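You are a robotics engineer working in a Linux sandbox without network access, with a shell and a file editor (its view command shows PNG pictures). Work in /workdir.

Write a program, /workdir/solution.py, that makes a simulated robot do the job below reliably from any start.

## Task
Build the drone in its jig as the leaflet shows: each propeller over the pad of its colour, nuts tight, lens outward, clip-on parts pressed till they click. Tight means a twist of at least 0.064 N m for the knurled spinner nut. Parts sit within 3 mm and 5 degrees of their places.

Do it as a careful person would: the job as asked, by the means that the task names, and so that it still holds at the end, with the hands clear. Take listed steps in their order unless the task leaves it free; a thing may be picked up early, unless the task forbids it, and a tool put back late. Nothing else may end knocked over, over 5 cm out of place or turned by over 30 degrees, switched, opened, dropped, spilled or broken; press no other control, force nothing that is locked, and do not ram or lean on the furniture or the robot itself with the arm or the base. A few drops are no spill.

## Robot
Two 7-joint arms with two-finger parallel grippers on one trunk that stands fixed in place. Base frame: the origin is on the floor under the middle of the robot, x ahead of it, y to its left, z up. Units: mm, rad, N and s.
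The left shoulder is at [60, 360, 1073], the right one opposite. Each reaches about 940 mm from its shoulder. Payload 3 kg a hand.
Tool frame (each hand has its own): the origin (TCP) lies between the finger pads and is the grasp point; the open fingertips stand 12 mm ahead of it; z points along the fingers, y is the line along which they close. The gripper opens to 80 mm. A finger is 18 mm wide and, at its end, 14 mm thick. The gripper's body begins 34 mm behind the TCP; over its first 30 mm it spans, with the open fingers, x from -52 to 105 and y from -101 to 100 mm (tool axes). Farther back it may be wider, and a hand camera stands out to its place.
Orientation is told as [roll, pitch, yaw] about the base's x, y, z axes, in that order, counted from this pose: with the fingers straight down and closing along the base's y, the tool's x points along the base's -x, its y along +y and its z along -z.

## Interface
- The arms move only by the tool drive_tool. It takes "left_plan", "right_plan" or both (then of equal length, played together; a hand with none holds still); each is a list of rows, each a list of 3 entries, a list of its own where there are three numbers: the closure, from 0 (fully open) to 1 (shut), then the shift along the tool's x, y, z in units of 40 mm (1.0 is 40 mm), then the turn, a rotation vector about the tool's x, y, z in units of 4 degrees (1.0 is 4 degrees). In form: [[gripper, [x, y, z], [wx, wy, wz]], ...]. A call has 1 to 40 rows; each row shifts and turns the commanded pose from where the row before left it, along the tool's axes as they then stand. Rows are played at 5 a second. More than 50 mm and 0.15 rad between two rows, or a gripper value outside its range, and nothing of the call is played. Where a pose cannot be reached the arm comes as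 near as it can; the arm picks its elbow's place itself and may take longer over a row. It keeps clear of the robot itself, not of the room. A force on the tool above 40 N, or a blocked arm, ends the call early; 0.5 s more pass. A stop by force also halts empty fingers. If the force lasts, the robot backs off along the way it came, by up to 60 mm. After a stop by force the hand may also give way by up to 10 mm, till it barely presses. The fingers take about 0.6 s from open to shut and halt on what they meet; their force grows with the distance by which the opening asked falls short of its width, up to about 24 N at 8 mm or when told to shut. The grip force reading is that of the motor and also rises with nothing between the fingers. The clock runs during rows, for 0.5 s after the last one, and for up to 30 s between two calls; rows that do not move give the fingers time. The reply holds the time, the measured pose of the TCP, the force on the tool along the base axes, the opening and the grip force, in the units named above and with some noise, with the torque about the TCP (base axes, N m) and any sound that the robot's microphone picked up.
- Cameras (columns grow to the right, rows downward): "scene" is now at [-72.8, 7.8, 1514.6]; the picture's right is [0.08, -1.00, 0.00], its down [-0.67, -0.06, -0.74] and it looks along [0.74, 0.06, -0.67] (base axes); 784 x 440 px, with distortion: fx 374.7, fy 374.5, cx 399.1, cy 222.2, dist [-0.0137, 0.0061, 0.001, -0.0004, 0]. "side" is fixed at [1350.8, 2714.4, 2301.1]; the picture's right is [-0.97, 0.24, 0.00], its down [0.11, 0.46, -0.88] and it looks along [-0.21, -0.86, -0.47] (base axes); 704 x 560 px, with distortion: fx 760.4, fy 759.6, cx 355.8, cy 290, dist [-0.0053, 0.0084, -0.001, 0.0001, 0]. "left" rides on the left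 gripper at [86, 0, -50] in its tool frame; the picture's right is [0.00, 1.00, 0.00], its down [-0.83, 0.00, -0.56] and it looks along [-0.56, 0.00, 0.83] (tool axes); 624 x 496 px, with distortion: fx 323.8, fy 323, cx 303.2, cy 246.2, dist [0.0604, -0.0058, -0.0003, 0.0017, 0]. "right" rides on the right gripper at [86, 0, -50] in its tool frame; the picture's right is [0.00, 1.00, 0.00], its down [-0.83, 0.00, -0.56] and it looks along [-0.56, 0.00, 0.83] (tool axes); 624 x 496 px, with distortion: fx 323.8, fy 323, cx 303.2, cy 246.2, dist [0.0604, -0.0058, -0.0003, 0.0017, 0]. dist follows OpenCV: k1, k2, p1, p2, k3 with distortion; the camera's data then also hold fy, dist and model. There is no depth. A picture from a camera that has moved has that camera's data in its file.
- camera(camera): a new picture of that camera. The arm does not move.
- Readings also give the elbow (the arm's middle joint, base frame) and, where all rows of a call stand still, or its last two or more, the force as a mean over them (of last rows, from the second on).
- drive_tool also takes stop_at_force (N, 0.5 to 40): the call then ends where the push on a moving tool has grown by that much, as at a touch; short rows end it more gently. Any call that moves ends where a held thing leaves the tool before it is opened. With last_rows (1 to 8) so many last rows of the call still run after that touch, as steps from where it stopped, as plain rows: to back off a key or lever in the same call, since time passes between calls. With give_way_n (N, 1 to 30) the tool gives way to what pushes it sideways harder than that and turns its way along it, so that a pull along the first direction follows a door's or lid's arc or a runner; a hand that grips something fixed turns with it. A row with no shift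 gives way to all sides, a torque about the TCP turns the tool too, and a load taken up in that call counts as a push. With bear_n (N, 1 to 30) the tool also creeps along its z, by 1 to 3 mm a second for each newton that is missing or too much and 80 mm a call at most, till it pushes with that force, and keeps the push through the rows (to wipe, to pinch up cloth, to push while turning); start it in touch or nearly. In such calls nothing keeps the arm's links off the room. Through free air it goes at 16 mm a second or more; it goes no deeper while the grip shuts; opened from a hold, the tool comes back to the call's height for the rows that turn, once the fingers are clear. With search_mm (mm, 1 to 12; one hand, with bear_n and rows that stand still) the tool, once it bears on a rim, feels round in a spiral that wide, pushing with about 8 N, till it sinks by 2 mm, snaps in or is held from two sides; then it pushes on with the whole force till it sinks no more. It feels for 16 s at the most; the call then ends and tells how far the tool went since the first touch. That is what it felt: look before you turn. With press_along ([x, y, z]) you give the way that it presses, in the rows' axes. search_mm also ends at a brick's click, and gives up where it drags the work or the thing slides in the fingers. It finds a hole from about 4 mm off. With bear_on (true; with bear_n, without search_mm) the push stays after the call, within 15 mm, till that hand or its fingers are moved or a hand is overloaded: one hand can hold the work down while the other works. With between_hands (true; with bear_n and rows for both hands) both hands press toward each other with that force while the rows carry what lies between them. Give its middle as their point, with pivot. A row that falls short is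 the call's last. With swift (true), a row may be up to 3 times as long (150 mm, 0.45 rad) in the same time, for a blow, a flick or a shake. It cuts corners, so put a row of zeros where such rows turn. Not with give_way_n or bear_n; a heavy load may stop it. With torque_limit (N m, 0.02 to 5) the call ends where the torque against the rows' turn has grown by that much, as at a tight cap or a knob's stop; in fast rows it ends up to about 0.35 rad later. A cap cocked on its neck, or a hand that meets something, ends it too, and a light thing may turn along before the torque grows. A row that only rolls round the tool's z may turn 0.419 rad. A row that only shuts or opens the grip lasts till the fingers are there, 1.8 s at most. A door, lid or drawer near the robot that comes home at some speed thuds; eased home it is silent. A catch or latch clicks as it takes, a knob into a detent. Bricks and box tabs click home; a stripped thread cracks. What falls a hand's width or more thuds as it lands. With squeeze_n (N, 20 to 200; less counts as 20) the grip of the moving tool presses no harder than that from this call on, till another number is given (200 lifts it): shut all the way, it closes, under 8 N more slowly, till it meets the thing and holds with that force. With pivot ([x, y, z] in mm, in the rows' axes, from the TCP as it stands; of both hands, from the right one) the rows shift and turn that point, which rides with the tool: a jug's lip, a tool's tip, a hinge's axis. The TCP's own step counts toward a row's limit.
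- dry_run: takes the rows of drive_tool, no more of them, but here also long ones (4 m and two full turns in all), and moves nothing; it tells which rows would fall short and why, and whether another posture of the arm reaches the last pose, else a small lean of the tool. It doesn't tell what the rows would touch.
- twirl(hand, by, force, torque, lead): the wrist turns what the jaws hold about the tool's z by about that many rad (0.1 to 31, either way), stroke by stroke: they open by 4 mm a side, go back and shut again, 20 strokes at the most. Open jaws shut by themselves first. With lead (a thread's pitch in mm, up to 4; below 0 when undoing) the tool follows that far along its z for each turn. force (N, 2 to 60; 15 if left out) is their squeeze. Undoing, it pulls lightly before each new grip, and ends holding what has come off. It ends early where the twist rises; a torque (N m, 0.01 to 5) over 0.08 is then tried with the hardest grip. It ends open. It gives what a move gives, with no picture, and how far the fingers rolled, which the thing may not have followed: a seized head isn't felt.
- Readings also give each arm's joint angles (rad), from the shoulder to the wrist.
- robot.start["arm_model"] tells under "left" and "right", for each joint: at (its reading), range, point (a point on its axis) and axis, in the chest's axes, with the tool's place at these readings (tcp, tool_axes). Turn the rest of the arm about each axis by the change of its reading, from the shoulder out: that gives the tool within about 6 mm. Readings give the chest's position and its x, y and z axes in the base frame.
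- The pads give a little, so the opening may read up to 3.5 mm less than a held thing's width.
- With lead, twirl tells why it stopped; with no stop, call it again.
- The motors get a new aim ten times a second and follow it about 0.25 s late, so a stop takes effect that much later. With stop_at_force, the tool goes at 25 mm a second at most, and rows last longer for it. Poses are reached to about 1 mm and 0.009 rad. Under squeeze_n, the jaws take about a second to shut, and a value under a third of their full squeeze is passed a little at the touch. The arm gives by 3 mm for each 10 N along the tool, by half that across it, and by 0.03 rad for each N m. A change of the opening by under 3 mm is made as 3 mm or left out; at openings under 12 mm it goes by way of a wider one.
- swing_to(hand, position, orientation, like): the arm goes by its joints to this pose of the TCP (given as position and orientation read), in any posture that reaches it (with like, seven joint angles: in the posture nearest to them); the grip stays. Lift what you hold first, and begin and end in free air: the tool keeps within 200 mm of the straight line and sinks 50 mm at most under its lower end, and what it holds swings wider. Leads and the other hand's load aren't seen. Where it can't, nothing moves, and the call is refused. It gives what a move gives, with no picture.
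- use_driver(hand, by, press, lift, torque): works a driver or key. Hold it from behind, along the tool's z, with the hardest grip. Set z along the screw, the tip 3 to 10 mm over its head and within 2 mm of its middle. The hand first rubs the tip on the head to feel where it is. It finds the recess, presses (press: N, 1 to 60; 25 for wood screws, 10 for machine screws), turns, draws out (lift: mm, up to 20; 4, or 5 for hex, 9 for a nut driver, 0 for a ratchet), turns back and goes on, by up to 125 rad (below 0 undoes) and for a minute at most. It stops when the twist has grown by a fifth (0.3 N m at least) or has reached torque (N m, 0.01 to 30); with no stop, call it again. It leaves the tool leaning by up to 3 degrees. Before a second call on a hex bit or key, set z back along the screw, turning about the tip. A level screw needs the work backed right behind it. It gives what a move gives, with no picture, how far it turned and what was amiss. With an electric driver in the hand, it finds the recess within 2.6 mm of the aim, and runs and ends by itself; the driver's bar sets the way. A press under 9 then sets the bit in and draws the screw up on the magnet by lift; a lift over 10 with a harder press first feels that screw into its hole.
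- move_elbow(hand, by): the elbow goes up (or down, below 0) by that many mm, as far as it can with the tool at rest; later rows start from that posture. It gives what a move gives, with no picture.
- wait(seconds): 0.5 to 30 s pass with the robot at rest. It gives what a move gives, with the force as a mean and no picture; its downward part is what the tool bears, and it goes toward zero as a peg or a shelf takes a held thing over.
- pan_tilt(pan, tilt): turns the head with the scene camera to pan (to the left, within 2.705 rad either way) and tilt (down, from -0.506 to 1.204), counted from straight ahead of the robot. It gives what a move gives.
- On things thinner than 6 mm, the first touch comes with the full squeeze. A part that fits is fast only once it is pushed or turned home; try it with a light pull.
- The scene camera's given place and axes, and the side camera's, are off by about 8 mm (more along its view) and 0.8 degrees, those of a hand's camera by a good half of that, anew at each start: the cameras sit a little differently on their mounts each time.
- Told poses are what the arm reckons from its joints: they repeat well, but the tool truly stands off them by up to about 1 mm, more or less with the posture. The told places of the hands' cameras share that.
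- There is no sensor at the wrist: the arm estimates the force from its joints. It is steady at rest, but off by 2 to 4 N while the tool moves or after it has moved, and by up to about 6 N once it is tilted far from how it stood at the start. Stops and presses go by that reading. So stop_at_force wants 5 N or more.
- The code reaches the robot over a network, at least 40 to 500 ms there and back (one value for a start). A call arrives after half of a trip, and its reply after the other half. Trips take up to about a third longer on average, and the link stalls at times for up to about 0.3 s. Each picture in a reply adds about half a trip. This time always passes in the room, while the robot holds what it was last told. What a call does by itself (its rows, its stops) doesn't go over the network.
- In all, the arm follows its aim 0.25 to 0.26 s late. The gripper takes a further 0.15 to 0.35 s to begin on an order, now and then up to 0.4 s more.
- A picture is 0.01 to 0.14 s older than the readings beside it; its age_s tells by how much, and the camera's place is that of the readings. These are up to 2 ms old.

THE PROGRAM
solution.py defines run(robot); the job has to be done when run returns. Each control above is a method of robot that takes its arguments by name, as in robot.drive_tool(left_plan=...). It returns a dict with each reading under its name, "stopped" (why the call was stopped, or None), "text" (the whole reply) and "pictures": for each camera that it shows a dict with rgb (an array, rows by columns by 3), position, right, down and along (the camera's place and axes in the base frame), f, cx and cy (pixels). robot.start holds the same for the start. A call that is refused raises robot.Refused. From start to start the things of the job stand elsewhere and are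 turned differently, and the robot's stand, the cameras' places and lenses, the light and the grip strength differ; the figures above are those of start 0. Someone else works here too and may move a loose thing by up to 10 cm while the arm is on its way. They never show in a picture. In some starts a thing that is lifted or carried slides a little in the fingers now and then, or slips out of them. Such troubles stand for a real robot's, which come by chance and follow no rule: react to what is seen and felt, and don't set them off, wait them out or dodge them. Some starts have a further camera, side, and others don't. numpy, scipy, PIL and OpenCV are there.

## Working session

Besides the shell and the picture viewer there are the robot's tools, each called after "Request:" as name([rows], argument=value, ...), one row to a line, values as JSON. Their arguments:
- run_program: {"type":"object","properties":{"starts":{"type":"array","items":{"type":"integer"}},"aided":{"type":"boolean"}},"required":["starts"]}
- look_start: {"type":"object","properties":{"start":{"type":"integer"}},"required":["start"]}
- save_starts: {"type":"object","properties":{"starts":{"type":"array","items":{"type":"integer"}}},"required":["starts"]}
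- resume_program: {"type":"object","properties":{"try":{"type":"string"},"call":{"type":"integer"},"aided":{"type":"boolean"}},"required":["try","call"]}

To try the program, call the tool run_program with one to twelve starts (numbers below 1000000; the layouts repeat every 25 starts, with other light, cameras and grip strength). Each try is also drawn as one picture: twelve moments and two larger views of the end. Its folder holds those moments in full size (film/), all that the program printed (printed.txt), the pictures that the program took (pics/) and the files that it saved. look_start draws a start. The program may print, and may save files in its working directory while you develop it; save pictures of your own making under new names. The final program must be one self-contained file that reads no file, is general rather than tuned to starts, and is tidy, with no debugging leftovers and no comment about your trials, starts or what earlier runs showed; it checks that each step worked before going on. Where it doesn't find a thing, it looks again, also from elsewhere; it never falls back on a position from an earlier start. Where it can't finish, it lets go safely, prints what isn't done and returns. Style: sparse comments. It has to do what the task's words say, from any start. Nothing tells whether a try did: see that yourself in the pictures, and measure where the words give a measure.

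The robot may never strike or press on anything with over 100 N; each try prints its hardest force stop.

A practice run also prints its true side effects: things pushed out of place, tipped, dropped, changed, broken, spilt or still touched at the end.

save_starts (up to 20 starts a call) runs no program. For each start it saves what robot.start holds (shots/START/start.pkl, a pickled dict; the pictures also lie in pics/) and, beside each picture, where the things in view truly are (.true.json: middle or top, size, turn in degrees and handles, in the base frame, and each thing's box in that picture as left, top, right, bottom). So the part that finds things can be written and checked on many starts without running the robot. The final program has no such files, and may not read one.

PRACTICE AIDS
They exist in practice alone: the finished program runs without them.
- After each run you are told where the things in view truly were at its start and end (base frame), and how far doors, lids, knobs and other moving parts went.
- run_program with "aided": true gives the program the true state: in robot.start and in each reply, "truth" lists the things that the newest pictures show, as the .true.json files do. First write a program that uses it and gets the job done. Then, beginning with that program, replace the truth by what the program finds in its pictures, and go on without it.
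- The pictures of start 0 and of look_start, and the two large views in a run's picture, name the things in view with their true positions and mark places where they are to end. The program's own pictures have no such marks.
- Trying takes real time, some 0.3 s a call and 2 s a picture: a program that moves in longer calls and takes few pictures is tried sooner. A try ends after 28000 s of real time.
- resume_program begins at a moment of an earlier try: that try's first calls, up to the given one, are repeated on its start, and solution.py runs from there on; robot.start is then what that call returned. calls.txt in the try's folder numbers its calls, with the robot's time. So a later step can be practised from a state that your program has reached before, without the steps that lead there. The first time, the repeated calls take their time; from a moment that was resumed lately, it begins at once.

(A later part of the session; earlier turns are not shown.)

View /workdir/v/scene0.png

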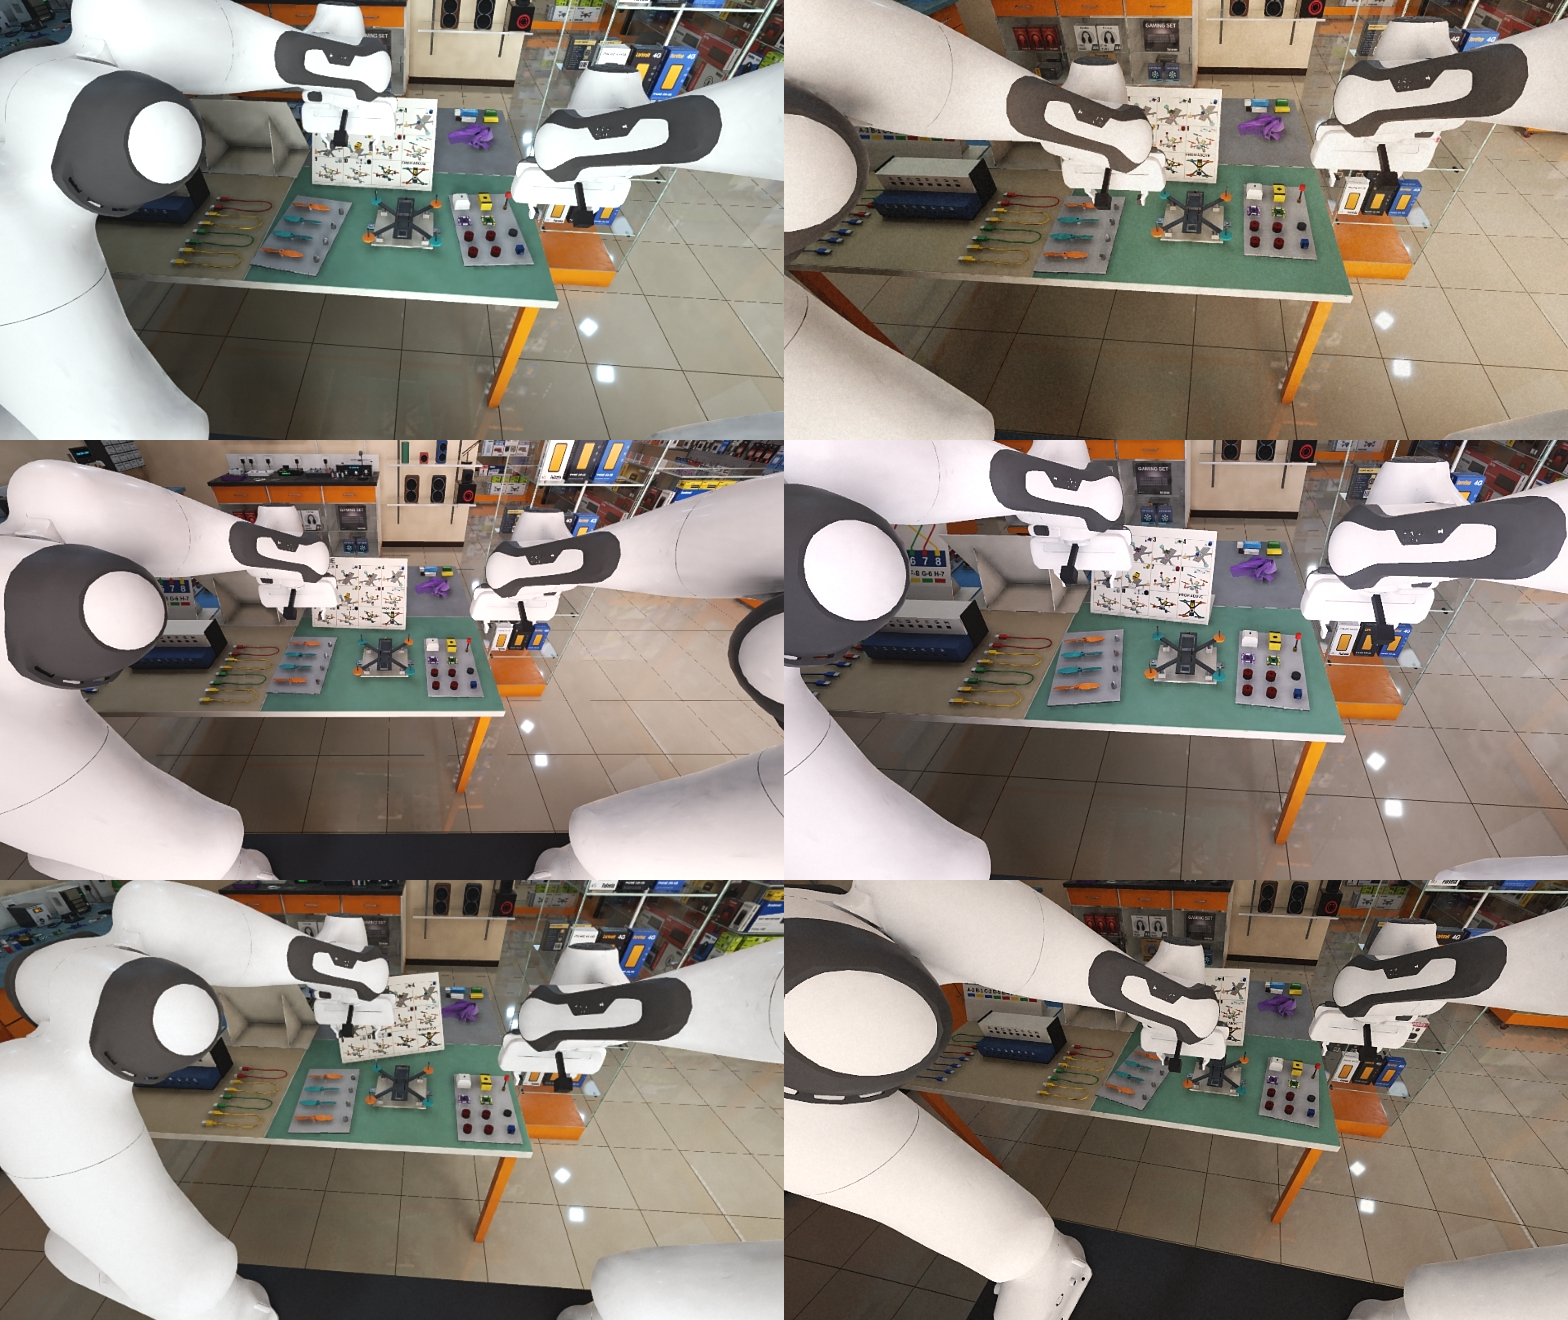

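```bash
cd /workdir; python3 -c "
import pickle,numpy as np
for i in range(25):
    s=pickle.load(open(f'shots/{i}/start.pkl','rb'))
    out=[]
    for c in ('left','right','scene'):
        p=s['pictures'][c]
        out.append(f\"{c} {p['rgb'].shape[:2]} f{p['f']} c{p['cx']},{p['cy']} {p['model']} k{p['dist'][0]}\")
    p=s['pictures']['left']
    print(i,' | '.join(out), np.round(p['position']-np.array(s['left_position']),1), np.round(p['along'],3))
"
python3 -c "
import cv2,numpy as np
ims=[cv2.resize(cv2.imread(f'shots/{i}/pics/000_right.png'),(520,410)) for i in range(0,9)]
cv2.imwrite('v/r.png',np.vstack([np.hstack(ims[j:j+3]) for j in (0,3,6)]))
"
```

```text
0 left (496, 624) f323.8 c303.2,246.2 radial k0.0604 | right (496, 624) f323.8 c303.2,246.2 radial k0.0604 | scene (440, 784) f374.7 c399.1,222.2 radial k-0.0137 [-86.5  -0.7  51.3] [ 0.562 -0.002 -0.827]
1 left (496, 624) f323.8 c303.2,246.2 radial k0.0604 | right (496, 624) f323.8 c303.2,246.2 radial k0.0604 | scene (440, 784) f379.2 c399.1,222.2 radial k-0.0137 [-86.9  -0.4  51.5] [ 0.564  0.    -0.826]
2 left (496, 624) f323.8 c303.2,246.2 radial k0.0604 | right (496, 624) f323.8 c303.2,246.2 radial k0.0604 | scene (440, 784) f290.5 c399.1,222.2 radial k-0.0137 [-86.2  -0.2  51. ] [ 0.562 -0.    -0.827]
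3 left (496, 624) f323.8 c303.2,246.2 radial k0.0604 | right (496, 624) f323.8 c303.2,246.2 radial k0.0604 | scene (440, 784) f378.6 c399.1,222.2 radial k-0.0137 [-86.   -0.9  51.6] [ 0.563 -0.001 -0.827]
4 left (496, 624) f323.8 c303.2,246.2 radial k0.0604 | right (496, 624) f323.8 c303.2,246.2 radial k0.0604 | scene (440, 784) f325.6 c399.1,222.2 radial k-0.0137 [-86.    0.8  50.9] [ 0.562 -0.    -0.827]
5 left (496, 624) f323.8 c303.2,246.2 radial k0.0604 | right (496, 624) f323.8 c303.2,246.2 radial k0.0604 | scene (440, 784) f292.3 c399.1,222.2 radial k-0.0137 [-86.4  -0.8  51.1] [ 0.562 -0.001 -0.827]
6 left (496, 624) f323.8 c303.2,246.2 radial k0.0604 | right (496, 624) f323.8 c303.2,246.2 radial k0.0604 | scene (440, 784) f330.6 c399.1,222.2 radial k-0.0137 [-86.1   0.6  51.3] [ 0.563  0.001 -0.826]
7 left (496, 624) f323.8 c303.2,246.2 radial k0.0604 | right (496, 624) f323.8 c303.2,246.2 radial k0.0604 | scene (440, 784) f270.7 c399.1,222.2 radial k-0.0137 [-86.9   0.1  50.8] [ 0.563 -0.    -0.826]
8 left (496, 624) f323.8 c303.2,246.2 radial k0.0604 | right (496, 624) f323.8 c303.2,246.2 radial k0.0604 | scene (440, 784) f294.0 c399.1,222.2 radial k-0.0137 [-86.4   0.4  51.1] [ 0.562 -0.002 -0.827]
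9 left (496, 624) f323.8 c303.2,246.2 radial k0.0604 | right (496, 624) f323.8 c303.2,246.2 radial k0.0604 | scene (440, 784) f363.5 c399.1,222.2 radial k-0.0137 [-86.1  -0.8  51.2] [ 0.562 -0.    -0.827]
10 left (496, 624) f323.8 c303.2,246.2 radial k0.0604 | right (496, 624) f323.8 c303.2,246.2 radial k0.0604 | scene (440, 784) f334.5 c399.1,222.2 radial k-0.0137 [-85.7  -0.5  51.4] [ 0.563  0.    -0.827]
11 left (496, 624) f323.8 c303.2,246.2 radial k0.0604 | right (496, 624) f323.8 c303.2,246.2 radial k0.0604 | scene (440, 784) f286.1 c399.1,222.2 radial k-0.0137 [-85.1   0.2  51.5] [ 0.562 -0.002 -0.827]
12 left (496, 624) f323.8 c303.2,246.2 radial k0.0604 | right (496, 624) f323.8 c303.2,246.2 radial k0.0604 | scene (440, 784) f275.6 c399.1,222.2 radial k-0.0137 [-86.    1.   51.4] [ 0.562  0.    -0.827]
13 left (496, 624) f323.8 c303.2,246.2 radial k0.0604 | right (496, 624) f323.8 c303.2,246.2 radial k0.0604 | scene (440, 784) f296.9 c399.1,222.2 radial k-0.0137 [-85.7  -0.2  51. ] [ 0.563 -0.002 -0.826]
14 left (496, 624) f323.8 c303.2,246.2 radial k0.0604 | right (496, 624) f323.8 c303.2,246.2 radial k0.0604 | scene (440, 784) f303.3 c399.1,222.2 radial k-0.0137 [-86.8  -0.2  51.3] [ 0.563  0.001 -0.826]
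15 left (496, 624) f323.8 c303.2,246.2 radial k0.0604 | right (496, 624) f323.8 c303.2,246.2 radial k0.0604 | scene (440, 784) f335.5 c399.1,222.2 radial k-0.0137 [-86.8  -0.3  51.2] [ 0.562 -0.    -0.827]
16 left (496, 624) f323.8 c303.2,246.2 radial k0.0604 | right (496, 624) f323.8 c303.2,246.2 radial k0.0604 | scene (440, 784) f300.5 c399.1,222.2 radial k-0.0137 [-86.7   0.4  51.1] [ 0.563 -0.001 -0.826]
17 left (496, 624) f323.8 c303.2,246.2 radial k0.0604 | right (496, 624) f323.8 c303.2,246.2 radial k0.0604 | scene (440, 784) f299.6 c399.1,222.2 radial k-0.0137 [-86.4   0.8  51.3] [ 0.563  0.    -0.826]
18 left (496, 624) f323.8 c303.2,246.2 radial k0.0604 | right (496, 624) f323.8 c303.2,246.2 radial k0.0604 | scene (440, 784) f333.9 c399.1,222.2 radial k-0.0137 [-86.8   0.1  51. ] [ 0.563 -0.    -0.827]
19 left (496, 624) f323.8 c303.2,246.2 radial k0.0604 | right (496, 624) f323.8 c303.2,246.2 radial k0.0604 | scene (440, 784) f330.4 c399.1,222.2 radial k-0.0137 [-85.9   0.5  51.2] [ 0.563 -0.002 -0.826]
20 left (496, 624) f323.8 c303.2,246.2 radial k0.0604 | right (496, 624) f323.8 c303.2,246.2 radial k0.0604 | scene (440, 784) f276.2 c399.1,222.2 radial k-0.0137 [-86.4   0.6  51.1] [ 0.562 -0.    -0.827]
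21 left (496, 624) f323.8 c303.2,246.2 radial k0.0604 | right (496, 624) f323.8 c303.2,246.2 radial k0.0604 | scene (440, 784) f303.4 c399.1,222.2 radial k-0.0137 [-85.8   0.3  51.1] [ 0.562  0.    -0.827]
22 left (496, 624) f323.8 c303.2,246.2 radial k0.0604 | right (496, 624) f323.8 c303.2,246.2 radial k0.0604 | scene (440, 784) f353.8 c399.1,222.2 radial k-0.0137 [-85.6  -0.6  51.3] [ 0.563 -0.    -0.827]
23 left (496, 624) f323.8 c303.2,246.2 radial k0.0604 | right (496, 624) f323.8 c303.2,246.2 radial k0.0604 | scene (440, 784) f324.1 c399.1,222.2 radial k-0.0137 [-87.   -0.4  51.2] [ 0.563  0.    -0.826]
24 left (496, 624) f323.8 c303.2,246.2 radial k0.0604 | right (496, 624) f323.8 c303.2,246.2 radial k0.0604 | scene (440, 784) f346.1 c399.1,222.2 radial k-0.0137 [-85.2   0.9  51.3] [ 0.561 -0.001 -0.828]
```

View /workdir/v/r.png

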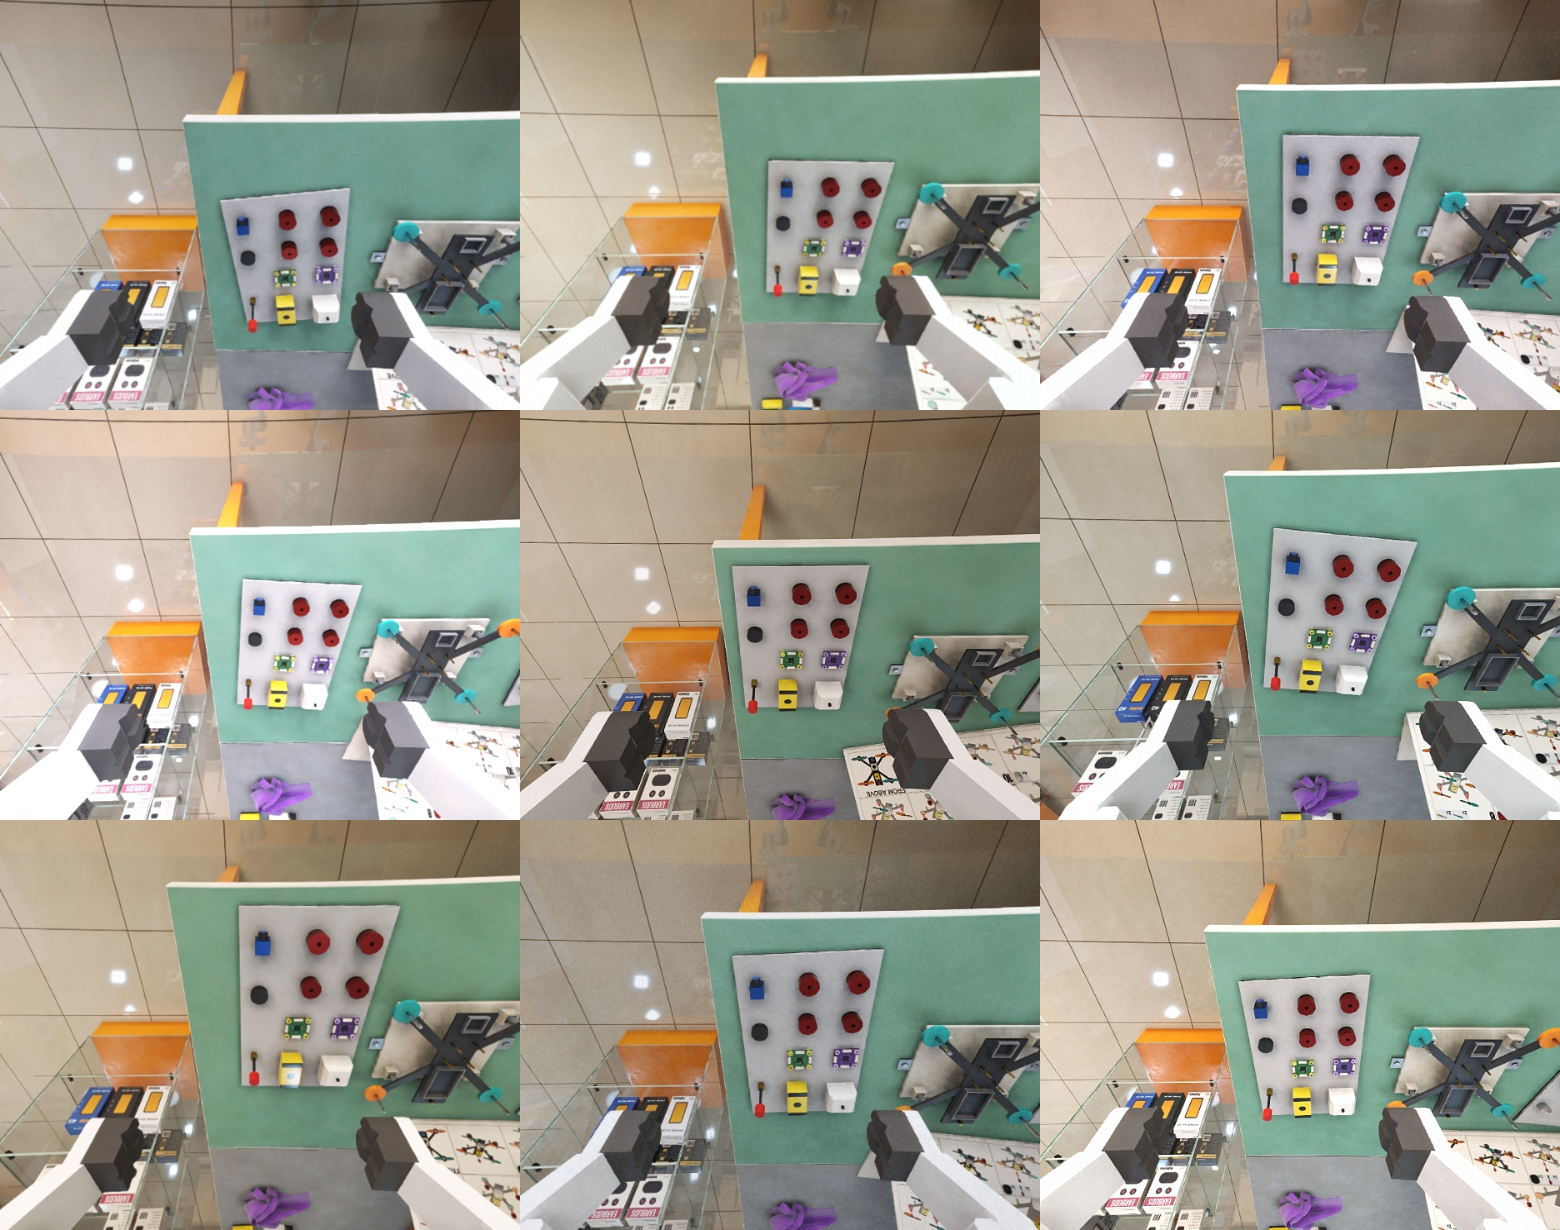

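```bash
mkdir -p /workdir/dev; cd /workdir; cat > dev/base.py <<'EOF'
import numpy as np, cv2, pickle, time
from scipy.spatial.transform import Rotation as Rot
R0 = np.diag([-1.0, 1.0, -1.0])
def ori2R(o): return Rot.from_euler('xyz', o).as_matrix() @ R0
def R2ori(R): return Rot.from_matrix(R @ R0).as_euler('xyz')
def down(yaw=0.0, pitch=0.0, roll=0.0): return ori2R([roll, pitch, yaw])
CAM_P = np.array([86.0, 0, -50]); CAM_A = np.array([-0.5617, 0, 0.8274])
class Bot:
    def __init__(s, robot):
        s.r = robot; s.last = robot.start; s.grip = {'left': 0.0, 'right': 0.0}; s.shots = []
    def pose(s, h): return np.array(s.last[h + '_position'], float), ori2R(s.last[h + '_orientation'])
    def rows(s, h, p, R, grip=None, step=30.0, ang=0.12, start=None):
        p0, Ra = start or s.pose(h)
        g = s.grip[h] if grip is None else grip
        rv = Rot.from_matrix(Ra.T @ R).as_rotvec()
        n = int(max(1, np.ceil(np.linalg.norm(p - p0) / step), np.ceil(np.linalg.norm(rv) / ang)))
        out = []; Rc = Ra; dR = Rot.from_rotvec(rv / n).as_matrix()
        for i in range(n):
            out.append([g, list(map(float, Rc.T @ (p - p0) / n / 40)), list(map(float, rv / n / np.radians(4)))])
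            Rc = Rc @ dR
        return out
    def drive(s, h, rows, **kw):
        s.grip[h] = rows[-1][0]
        for i in range(0, len(rows), 40):
            s.last = s.r.drive_tool(**{h + '_plan': rows[i:i + 40]}, **kw)
        return s.last
    def go(s, h, p, R, grip=None, step=30.0, **kw):
        p = np.array(p, float)
        r = s.drive(h, s.rows(h, p, R, grip, step), **kw)
        q, Q = s.pose(h)
        print('go', h, np.round(p, 1), 'err', np.round(q - p, 1), np.round(Rot.from_matrix(Q @ R.T).as_rotvec(), 3), 'F', r[h + '_ft_force'], 'w', r[h + '_grip_width'], 'stop', r['stopped'], 't', r['clock'], list(r.get('pictures', {})))
        return r
    def aim(s, h, target, dist, R):
        c = np.array(target, float) - dist * (R @ CAM_A)
        return s.go(h, c - R @ CAM_P, R)
    def snap(s, h, name):
        r = s.r.camera(camera=h)
        pic = r['pictures'][h]
        s.shots.append(dict(name=name, pic=pic, hand=h, read={k: v for k, v in r.items() if k not in ('pictures',)}, last={k: v for k, v in s.last.items() if k not in ('pictures',)}))
        cv2.imwrite(f'my_{name}.png', pic['rgb'][:, :, ::-1])
        return r
    def save(s): pickle.dump(s.shots, open('shots.pkl', 'wb'))
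EOF
cat > dev/ex1.py <<'EOF'
def run(robot):
    b = Bot(robot)
    print(robot.start.get('truth'))
    b.go('right', [520, -330, 1000], down())
    r = b.go('left', [760, 70, 1020], down(0, -0.35))
    print(r['text']); print(list(r))
    r = b.snap('left', 'leaf0'); print(r['text']); print(list(r))
    for i, (y, z) in enumerate([(150, 1000), (0, 1000), (0, 900), (150, 900)]):
        b.go('left', [880, y, z], down(0, -0.45)); b.snap('left', f'leaf{i+1}')
    b.go('left', [760, 70, 950], down())
    b.go('left', [760, 70, 880], down()); b.snap('left', 'jig0')
    b.aim('left', [760, 70, 780], 200, down(0, 0.55)); b.snap('left', 'jig1')
    b.go('left', [700, 300, 950], down())
    b.go('left', [700, 330, 850], down()); b.snap('left', 'prop0')
    b.go('left', [640, 350, 810], down()); b.snap('left', 'prop1')
    b.go('left', [600, 350, 950], down())
    b.go('right', [700, -200, 900], down())
    b.go('right', [700, -200, 830], down()); b.snap('right', 'part0')
    b.go('right', [830, -180, 840], down()); b.snap('right', 'part1')
    b.go('right', [890, -200, 850], down()); b.snap('right', 'part2')
    b.go('right', [700, -200, 950], down())
    b.save()
EOF
cat dev/base.py dev/ex1.py > solution.py
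```

```text
(no output)
```

Request:
run_program(starts=[0], aided=true)

```text
start 0: the program ran to its end; ended at 32 s after 30 calls; force stops 0; side effects: none; picture: runs/003_start0/film.png
truly, at the start (base frame, mm): motor middle [672.0, -139.0, 757.0], turned -83.0 degrees; propeller middle [626.0, 395.0, 760.0], turned -98.0 degrees; motor middle [680.0, -204.0, 757.0], turned -83.0 degrees; propeller middle [696.0, 386.0, 760.0], turned -98.0 degrees; motor middle [737.0, -132.0, 757.0], turned -83.0 degrees; propeller middle [765.0, 376.0, 760.0], turned -98.0 degrees; motor middle [745.0, -196.0, 757.0], turned -83.0 degrees; propeller middle [834.0, 367.0, 760.0], turned -98.0 degrees; power board middle [811.0, -123.0, 752.0], turned -83.0 degrees; flight board middle [820.0, -197.0, 752.0], turned -83.0 degrees; knurled spinner nut middle [613.0, 294.0, 758.0], turned -98.0 degrees; knurled spinner nut middle [682.0, 285.0, 758.0], turned -98.0 degrees; knurled spinner nut middle [751.0, 275.0, 758.0], turned -98.0 degrees; knurled spinner nut middle [821.0, 266.0, 758.0], turned -98.0 degrees; nose camera middle [689.0, -273.0, 758.0], turned -83.0 degrees; canopy middle [896.0, -116.0, 767.0], turned -83.0 degrees
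truly, at the end (base frame, mm): motor middle [672.0, -139.0, 757.0], turned -83.0 degrees; propeller middle [626.0, 395.0, 760.0], turned -98.0 degrees; motor middle [680.0, -204.0, 757.0], turned -83.0 degrees; propeller middle [696.0, 386.0, 760.0], turned -98.0 degrees; motor middle [737.0, -132.0, 757.0], turned -83.0 degrees; propeller middle [765.0, 376.0, 760.0], turned -98.0 degrees; motor middle [745.0, -196.0, 757.0], turned -83.0 degrees; propeller middle [834.0, 367.0, 760.0], turned -98.0 degrees; power board middle [811.0, -123.0, 752.0], turned -83.0 degrees; flight board middle [820.0, -197.0, 752.0], turned -83.0 degrees; knurled spinner nut middle [613.0, 294.0, 758.0], turned -98.0 degrees; knurled spinner nut middle [682.0, 285.0, 758.0], turned -98.0 degrees; knurled spinner nut middle [751.0, 275.0, 758.0], turned -98.0 degrees; knurled spinner nut middle [821.0, 266.0, 758.0], turned -98.0 degrees; nose camera middle [689.0, -273.0, 758.0], turned -83.0 degrees; canopy middle [896.0, -116.0, 767.0], turned -83.0 degrees
hest position: [-0.3, 0.1, 1073.2]
chest axes: [[1.0, 0.0, 0.0002], [0.0, 1.0, 0.0], [-0.0002, 0.0, 1.0]]
head pan, tilt: [0.086, 0.731]
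['stopped', 'text', 'clock', 'left_position', 'left_orientation', 'left_ft_force', 'left_ft_torque', 'left_grip_width', 'left_grasp_force', 'left_joint angles', 'left_elbow', 'right_position', 'right_orientation', 'right_ft_force', 'right_ft_torque', 'right_grip_width', 'right_grasp_force', 'right_joint angles', 'right_elbow', "left joints allow a turn about the tool's z of", 'chest position', 'chest axes', 'head pan, tilt', 'truth', 'pictures']
taken
['stopped', 'text', 'taken', 'truth', 'pictures']
go left [ 880.  150. 1000.] err [ 1.1 -0.4  1.2] [-0.006 -0.002 -0.008] F [-0.2, -0.4, -0.1] w 80.0 stop None t 4.7 []
go left [ 880.    0. 1000.] err [-0.4 40.3 -0.7] [ 0.002 -0.006  0.003] F [-0.2, -1.2, 0.5] w 80.0 stop None t 6.5 []
go left [880.   0. 900.] err [-2.2 31.4 73.9] [ 0.002 -0.006  0.003] F [0.4, -0.9, 1.8] w 80.0 stop None t 7.7 []
go left [880. 150. 900.] err [ 0.  -0.1  0.4] [-0.     0.     0.002] F [0.8, -1.8, 0.4] w 80.0 stop None t 9.8 []
go left [760.  70. 950.] err [-0.7  0.1  0.4] [-0.002  0.    -0.004] F [0.3, -0.1, 0.2] w 80.0 stop None t 11.7 []
go left [760.  70. 880.] err [ 0.7 -0.3 -0.1] [-0.002  0.002 -0.004] F [-0.8, -0.2, -0.3] w 80.0 stop None t 12.9 []
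go left [797.9  70.  892.2] err [-25.7   0.   -8.6] [ 0.005 -0.365  0.005] F [-0.3, -1.3, 0.1] w 80.0 stop None t 14.4 []
go left [700. 300. 950.] err [ 1.   0.5 -1.2] [-0.005  0.002 -0.003] F [-0.4, -2.1, -1.0] w 80.0 stop None t 17.1 []
go left [700. 330. 850.] err [0.1 0.6 1. ] [-0.003  0.    -0.002] F [-0.7, -0.3, 0.2] w 80.0 stop None t 18.5 []
go left [640. 350. 810.] err [ 0.4 -0.6  0.3] [ 0.005 -0.001 -0.002] F [-0.1, -0.3, -0.6] w 80.0 stop None t 19.8 []
go left [600. 350. 950.] err [-0.5  0.5 -1.2] [-0.     0.002  0.004] F [-0.4, -0.7, -1.4] w 80.0 stop None t 21.6 []
go right [ 700. -200.  900.] err [ 0.1 -0.9  0.5] [0. 0. 0.] F [0.2, 0.5, -0.8] w 80.0 stop None t 24.7 []
go right [ 700. -200.  830.] err [-0.3  1.1 -0.2] [0. 0. 0.] F [-0.1, 0.1, -0.1] w 80.0 stop None t 26.6 []
go right [ 830. -180.  840.] err [ 0.4  0.3 -1. ] [0.    0.004 0.   ] F [-0.3, 0.4, -1.4] w 80.0 stop None t 28.4 []
go right [ 890. -200.  850.] err [-41.8  12.1  -7.1] [ 0.     0.001 -0.002] F [-0.6, 1.3, -0.7] w 80.0 stop None t 29.5 []
go right [ 700. -200.  950.] err [-0.8 -0.5  0.4] [-0.    -0.001 -0.002] F [0.9, 0.7, -1.3] w 80.0 stop None t 31.9 []
```

```bash
cd /workdir; ls runs/003_start0 runs/003_start0/*/; cat runs/003_start0/printed.txt | cut -c1-400 | head -40; cat runs/003_start0/calls.txt | cut -c1-200| head
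```

```text
runs/003_start0:
calls.txt
film
film.png
my_jig0.png
my_jig1.png
my_leaf0.png
my_leaf1.png
my_leaf2.png
my_leaf3.png
my_leaf4.png
my_part0.png
my_part1.png
my_part2.png
my_prop0.png
my_prop1.png
pics
printed.txt
shots.pkl
solution.py

runs/003_start0/film/:
00_0s.png
01_7s.png
02_7s.png
03_12s.png
04_12s.png
05_17s.png
06_17s.png
07_25s.png
08_25s.png
09_32s.png
10_32s.png
11_32s.png

runs/003_start0/pics/:
000_left.json
000_left.png
000_right.json
000_right.png
000_scene.json
000_scene.png
000_side.json
000_side.png
003_left.json
003_left.png
005_left.json
005_left.png
008_left.json
008_left.png
010_left.json
010_left.png
012_left.json
012_left.png
016_left.json
016_left.png
018_left.json
018_left.png
022_left.json
022_left.png
024_left.json
024_left.png
029_right.json
029_right.png
031_right.json
031_right.png
033_right.json
033_right.png
[{'name': 'motor', 'centre': [672.0, -139.0, 757.0], 'size': [28.0, 28.0, 19.0], 'yaw': -83.0, 'tilt': 0, 'foot_top_z': [748.0, 767.0]}, {'name': 'propeller', 'centre': [626.0, 395.0, 760.0], 'size': [127.0, 17.0, 9.0], 'yaw': -98.0, 'tilt': 0, 'foot_top_z': [756.0, 765.0]}, {'name': 'motor', 'centre': [680.0, -204.0, 757.0], 'size': [28.0, 28.0, 19.0], 'yaw': -83.0, 'tilt': 0, 'foot_top_z': [748.
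go right [ 520. -330. 1000.] err [ 0.2 -0.1  0.1] [0.002 0.    0.   ] F [-0.5, 1.4, 0.4] w 80.0 stop None t 1.2 []
go left [ 760.   70. 1020.] err [-0.4  0.6 -0.2] [0.005 0.006 0.004] F [0.1, -0.7, 1.5] w 80.0 stop None t 3.0 []
clock: 3.0
left_position: [759.6, 70.6, 1019.8]
left_orientation: [0.005, -0.344, 0.002]
left_ft_force: [0.1, -0.7, 1.5]
left_ft_torque: [-0.13, 0.05, 0.07]
left_grip_width: 80.0
left_grasp_force: 0.0
left_joint angles: [0.38, 0.545, 0.04, 1.525, -0.234, 0.771, 0.559]
left_elbow: [276.0, 269.9, 1301.2]
right_position: [520.0, -329.7, 1000.3]
right_orientation: [0.0, 0.0, 0.0]
right_ft_force: [-0.7, 0.9, -0.9]
right_ft_torque: [-0.07, 0.12, -0.02]
right_grip_width: 80.0
right_grasp_force: 0.0
right_joint angles: [0.031, -0.164, 0.035, 2.454, 0.007, 0.852, 0.061]
right_elbow: [89.9, -356.0, 1398.0]
left joints allow a turn about the tool's z of: [4.538, -2.094]
chest position: [-0.3, 0.1, 1073.2]
chest axes: [[1.0, 0.0, 0.0002], [0.0, 1.0, 0.0], [-0.0002, 0.0, 1.0]]
head pan, tilt: [0.086, 0.731]
['stopped', 'text', 'clock', 'left_position', 'left_orientation', 'left_ft_force', 'left_ft_torque', 'left_grip_width', 'left_grasp_force', 'left_joint angles', 'left_elbow', 'right_position', 'right_orientation', 'right_ft_force', 'right_ft_torque', 'right_grip_width', 'right_grasp_force', 'right_joint angles', 'right_elbow', "left joints allow a turn about the tool's z of", 'chest position', 'ch
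taken
['stopped', 'text', 'taken', 'truth', 'pictures']
go left [ 880.  150. 1000.] err [ 1.1 -0.4  1.2] [-0.006 -0.002 -0.008] F [-0.2, -0.4, -0.1] w 80.0 stop None t 4.7 []
go left [ 880.    0. 1000.] err [-0.4 40.3 -0.7] [ 0.002 -0.006  0.003] F [-0.2, -1.2, 0.5] w 80.0 stop None t 6.5 []
go left [880.   0. 900.] err [-2.2 31.4 73.9] [ 0.002 -0.006  0.003] F [0.4, -0.9, 1.8] w 80.0 stop None t 7.7 []
go left [880. 150. 900.] err [ 0.  -0.1  0.4] [-0.     0.     0.002] F [0.8, -1.8, 0.4] w 80.0 stop None t 9.8 []
go left [760.  70. 950.] err [-0.7  0.1  0.4] [-0.002  0.    -0.004] F [0.3, -0.1, 0.2] w 80.0 stop None t 11.7 []
go left [760.  70. 880.] err [ 0.7 -0.3 -0.1] [-0.002  0.002 -0.004] F [-0.8, -0.2, -0.3] w 80.0 stop None t 12.9 []
go left [797.9  70.  892.2] err [-25.7   0.   -8.6] [ 0.005 -0.365  0.005] F [-0.3, -1.3, 0.1] w 80.0 stop None t 14.4 []
go left [700. 300. 950.] err [ 1.   0.5 -1.2] [-0.005  0.002 -0.003] F [-0.4, -2.1, -1.0] w 80.0 stop None t 17.1 []
go left [700. 330. 850.] err [0.1 0.6 1. ] [-0.003  0.    -0.002] F [-0.7, -0.3, 0.2] w 80.0 stop None t 18.5 []
go left [640. 350. 810.] err [ 0.4 -0.6  0.3] [ 0.005 -0.001 -0.002] F [-0.1, -0.3, -0.6] w 80.0 stop None t 19.8 []
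go left [600. 350. 950.] err [-0.5  0.5 -1.2] [-0.     0.002  0.004] F [-0.4, -0.7, -1.4] w 80.0 stop None t 21.6 []
go right [ 700. -200.  900.] err [ 0.1 -0.9  0.5] [0. 0. 0.] F [0.2, 0.5, -0.8] w 80.0 stop None t 24.7 []
go right [ 700. -200.  830.] err [-0.3  1.1 -0.2] [0. 0. 0.] F [-0.1, 0.1, -0.1] w 80.0 stop None t 26.6 []
1 1.2 s drive_tool
2 3.0 s drive_tool
3 3.1 s camera
4 4.7 s drive_tool
5 4.8 s camera
6 6.5 s drive_tool
7 6.6 s camera
8 7.7 s drive_tool
9 7.8 s camera
10 9.8 s drive_tool
```

```bash
cd /workdir; python3 -c "
import cv2,numpy as np
d='runs/003_start0/'
ims=[cv2.rotate(cv2.imread(d+f'my_{n}.png'),cv2.ROTATE_180) for n in ('leaf1','leaf2','leaf3','leaf4')]
ims=[cv2.resize(x,None,fx=1.5,fy=1.5,interpolation=cv2.INTER_CUBIC) for x in ims]
cv2.imwrite('v/a.png',np.vstack([np.hstack(ims[:2]),np.hstack(ims[2:])]))
"
```

```text
(no output)
```

View /workdir/v/a.png

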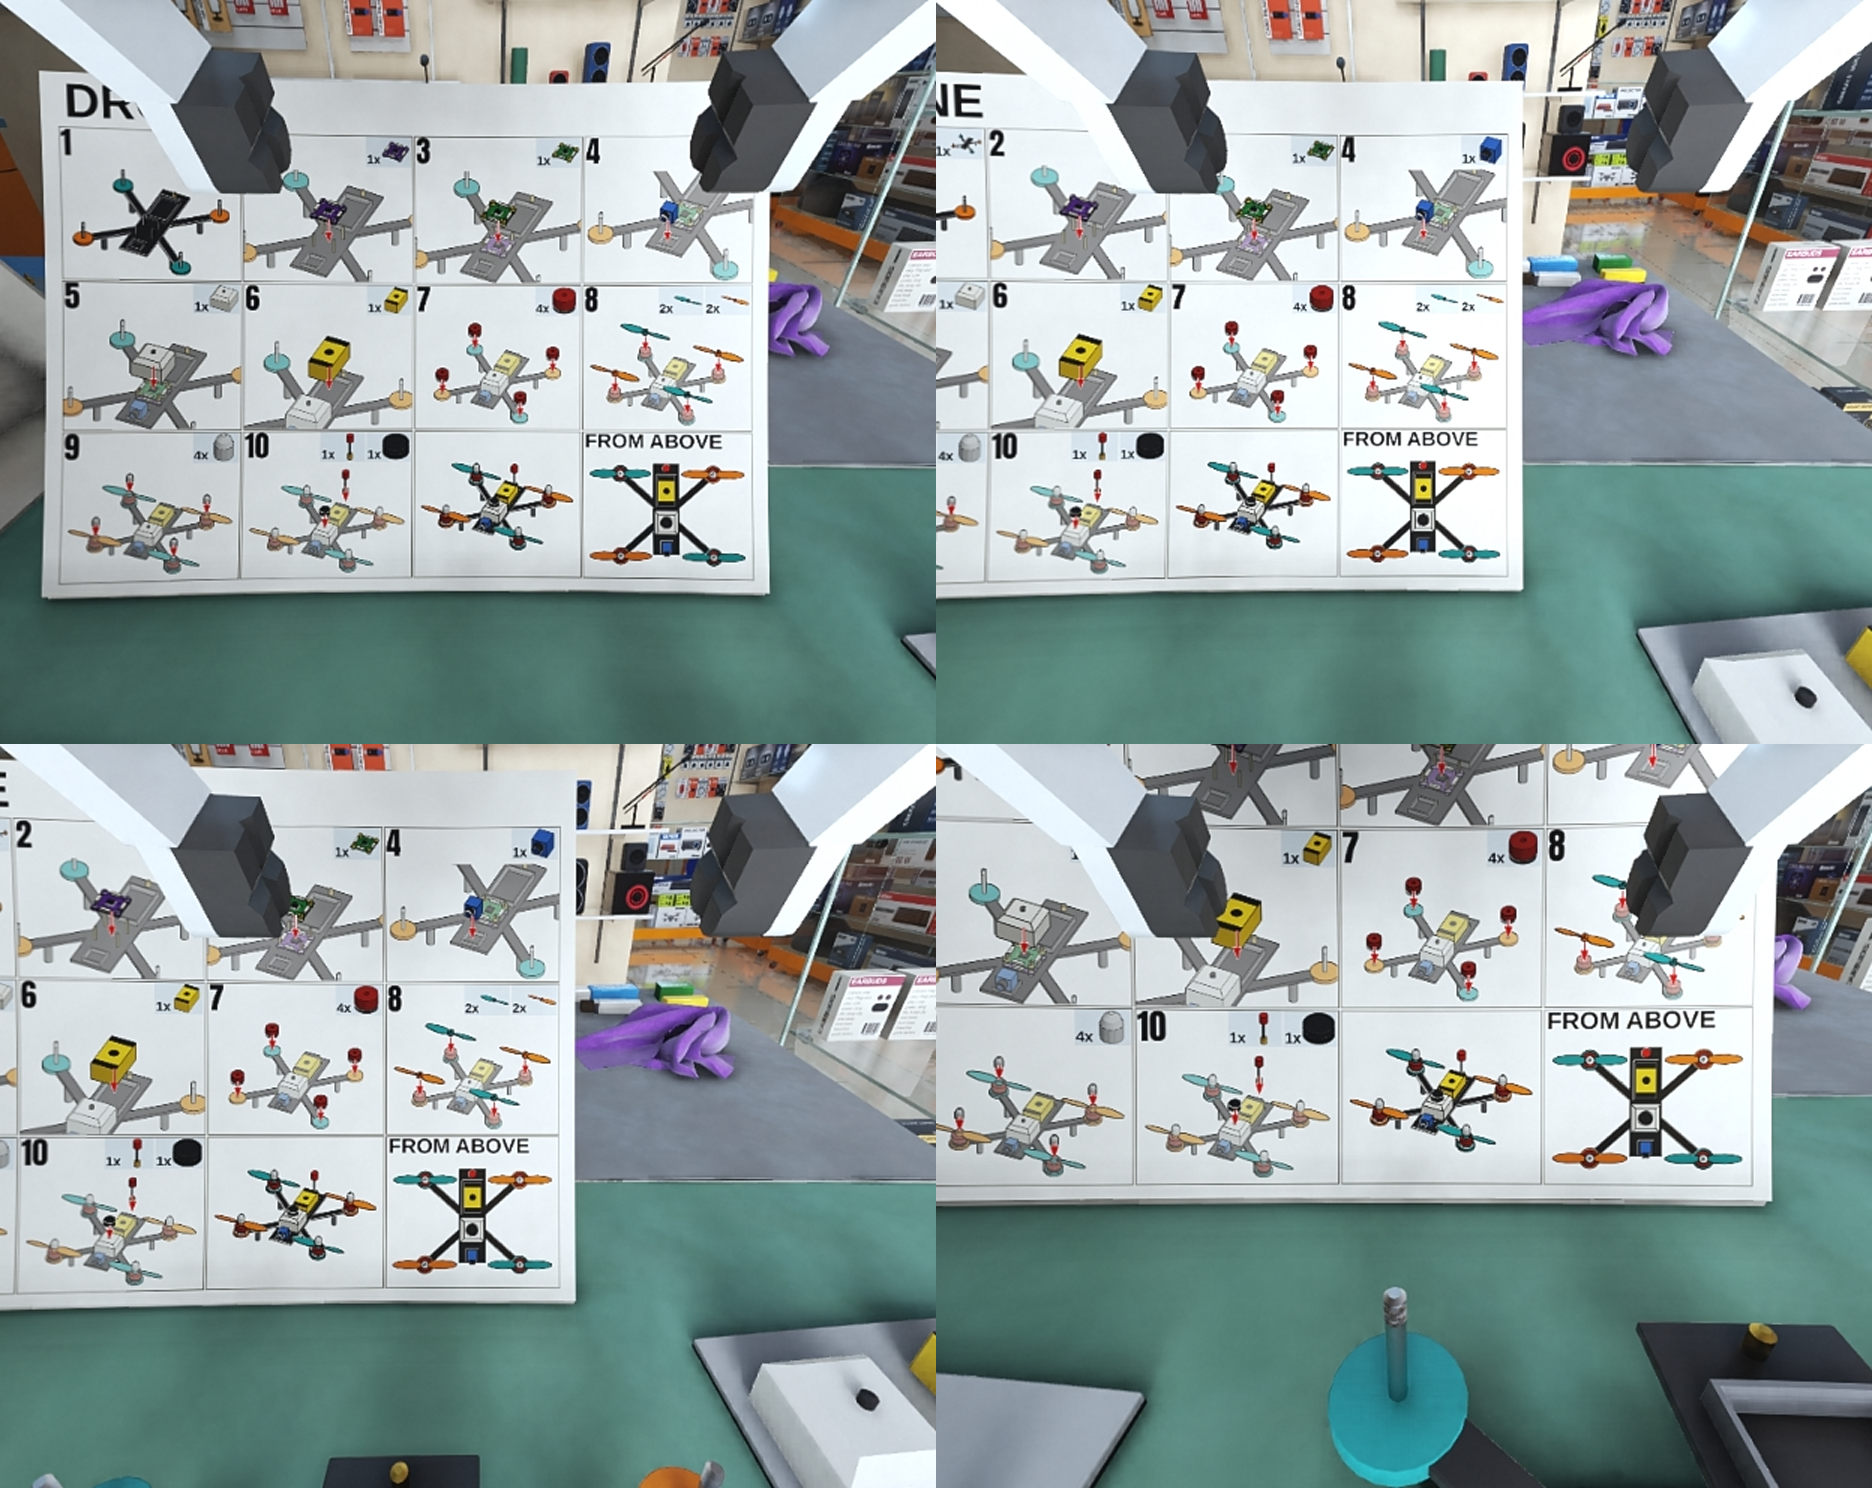

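```bash
cd /workdir; cat > dev/mont.py <<'EOF'
import sys, cv2, numpy as np
# mont.py out scale cols files...   (file may be path:x0,y0,x1,y1 in the upright picture)
out, sc, cols = sys.argv[1], float(sys.argv[2]), int(sys.argv[3])
ims=[]
for f in sys.argv[4:]:
    crop=None
    if ':' in f: f,c=f.split(':'); crop=list(map(int,c.split(',')))
    im=cv2.imread(f)
    if im.shape[:2]==(496,624): im=cv2.rotate(im,cv2.ROTATE_180)
    if crop: im=im[crop[1]:crop[3],crop[0]:crop[2]]
    im=cv2.resize(im,None,fx=sc,fy=sc,interpolation=cv2.INTER_CUBIC if sc>1 else cv2.INTER_AREA)
    cv2.putText(im,f.split('/')[-1][:-4],(4,14),0,0.5,(0,0,255),1)
    ims.append(im)
H=max(i.shape[0] for i in ims);W=max(i.shape[1] for i in ims)
ims=[cv2.copyMakeBorder(i,0,H-i.shape[0],0,W-i.shape[1],0) for i in ims]
while len(ims)%cols: ims.append(np.zeros_like(ims[0]))
cv2.imwrite(out,np.vstack([np.hstack(ims[i:i+cols]) for i in range(0,len(ims),cols)]))
EOF
d=runs/003_start0; python3 dev/mont.py v/a.png 1.5 2 $d/my_jig0.png $d/my_jig1.png $d/my_prop0.png $d/my_prop1.png;  python3 dev/mont.py v/b.png 1.5 2 $d/my_part0.png $d/my_part1.png $d/my_part2.png $d/my_leaf0.png
```

```text
(no output)
```

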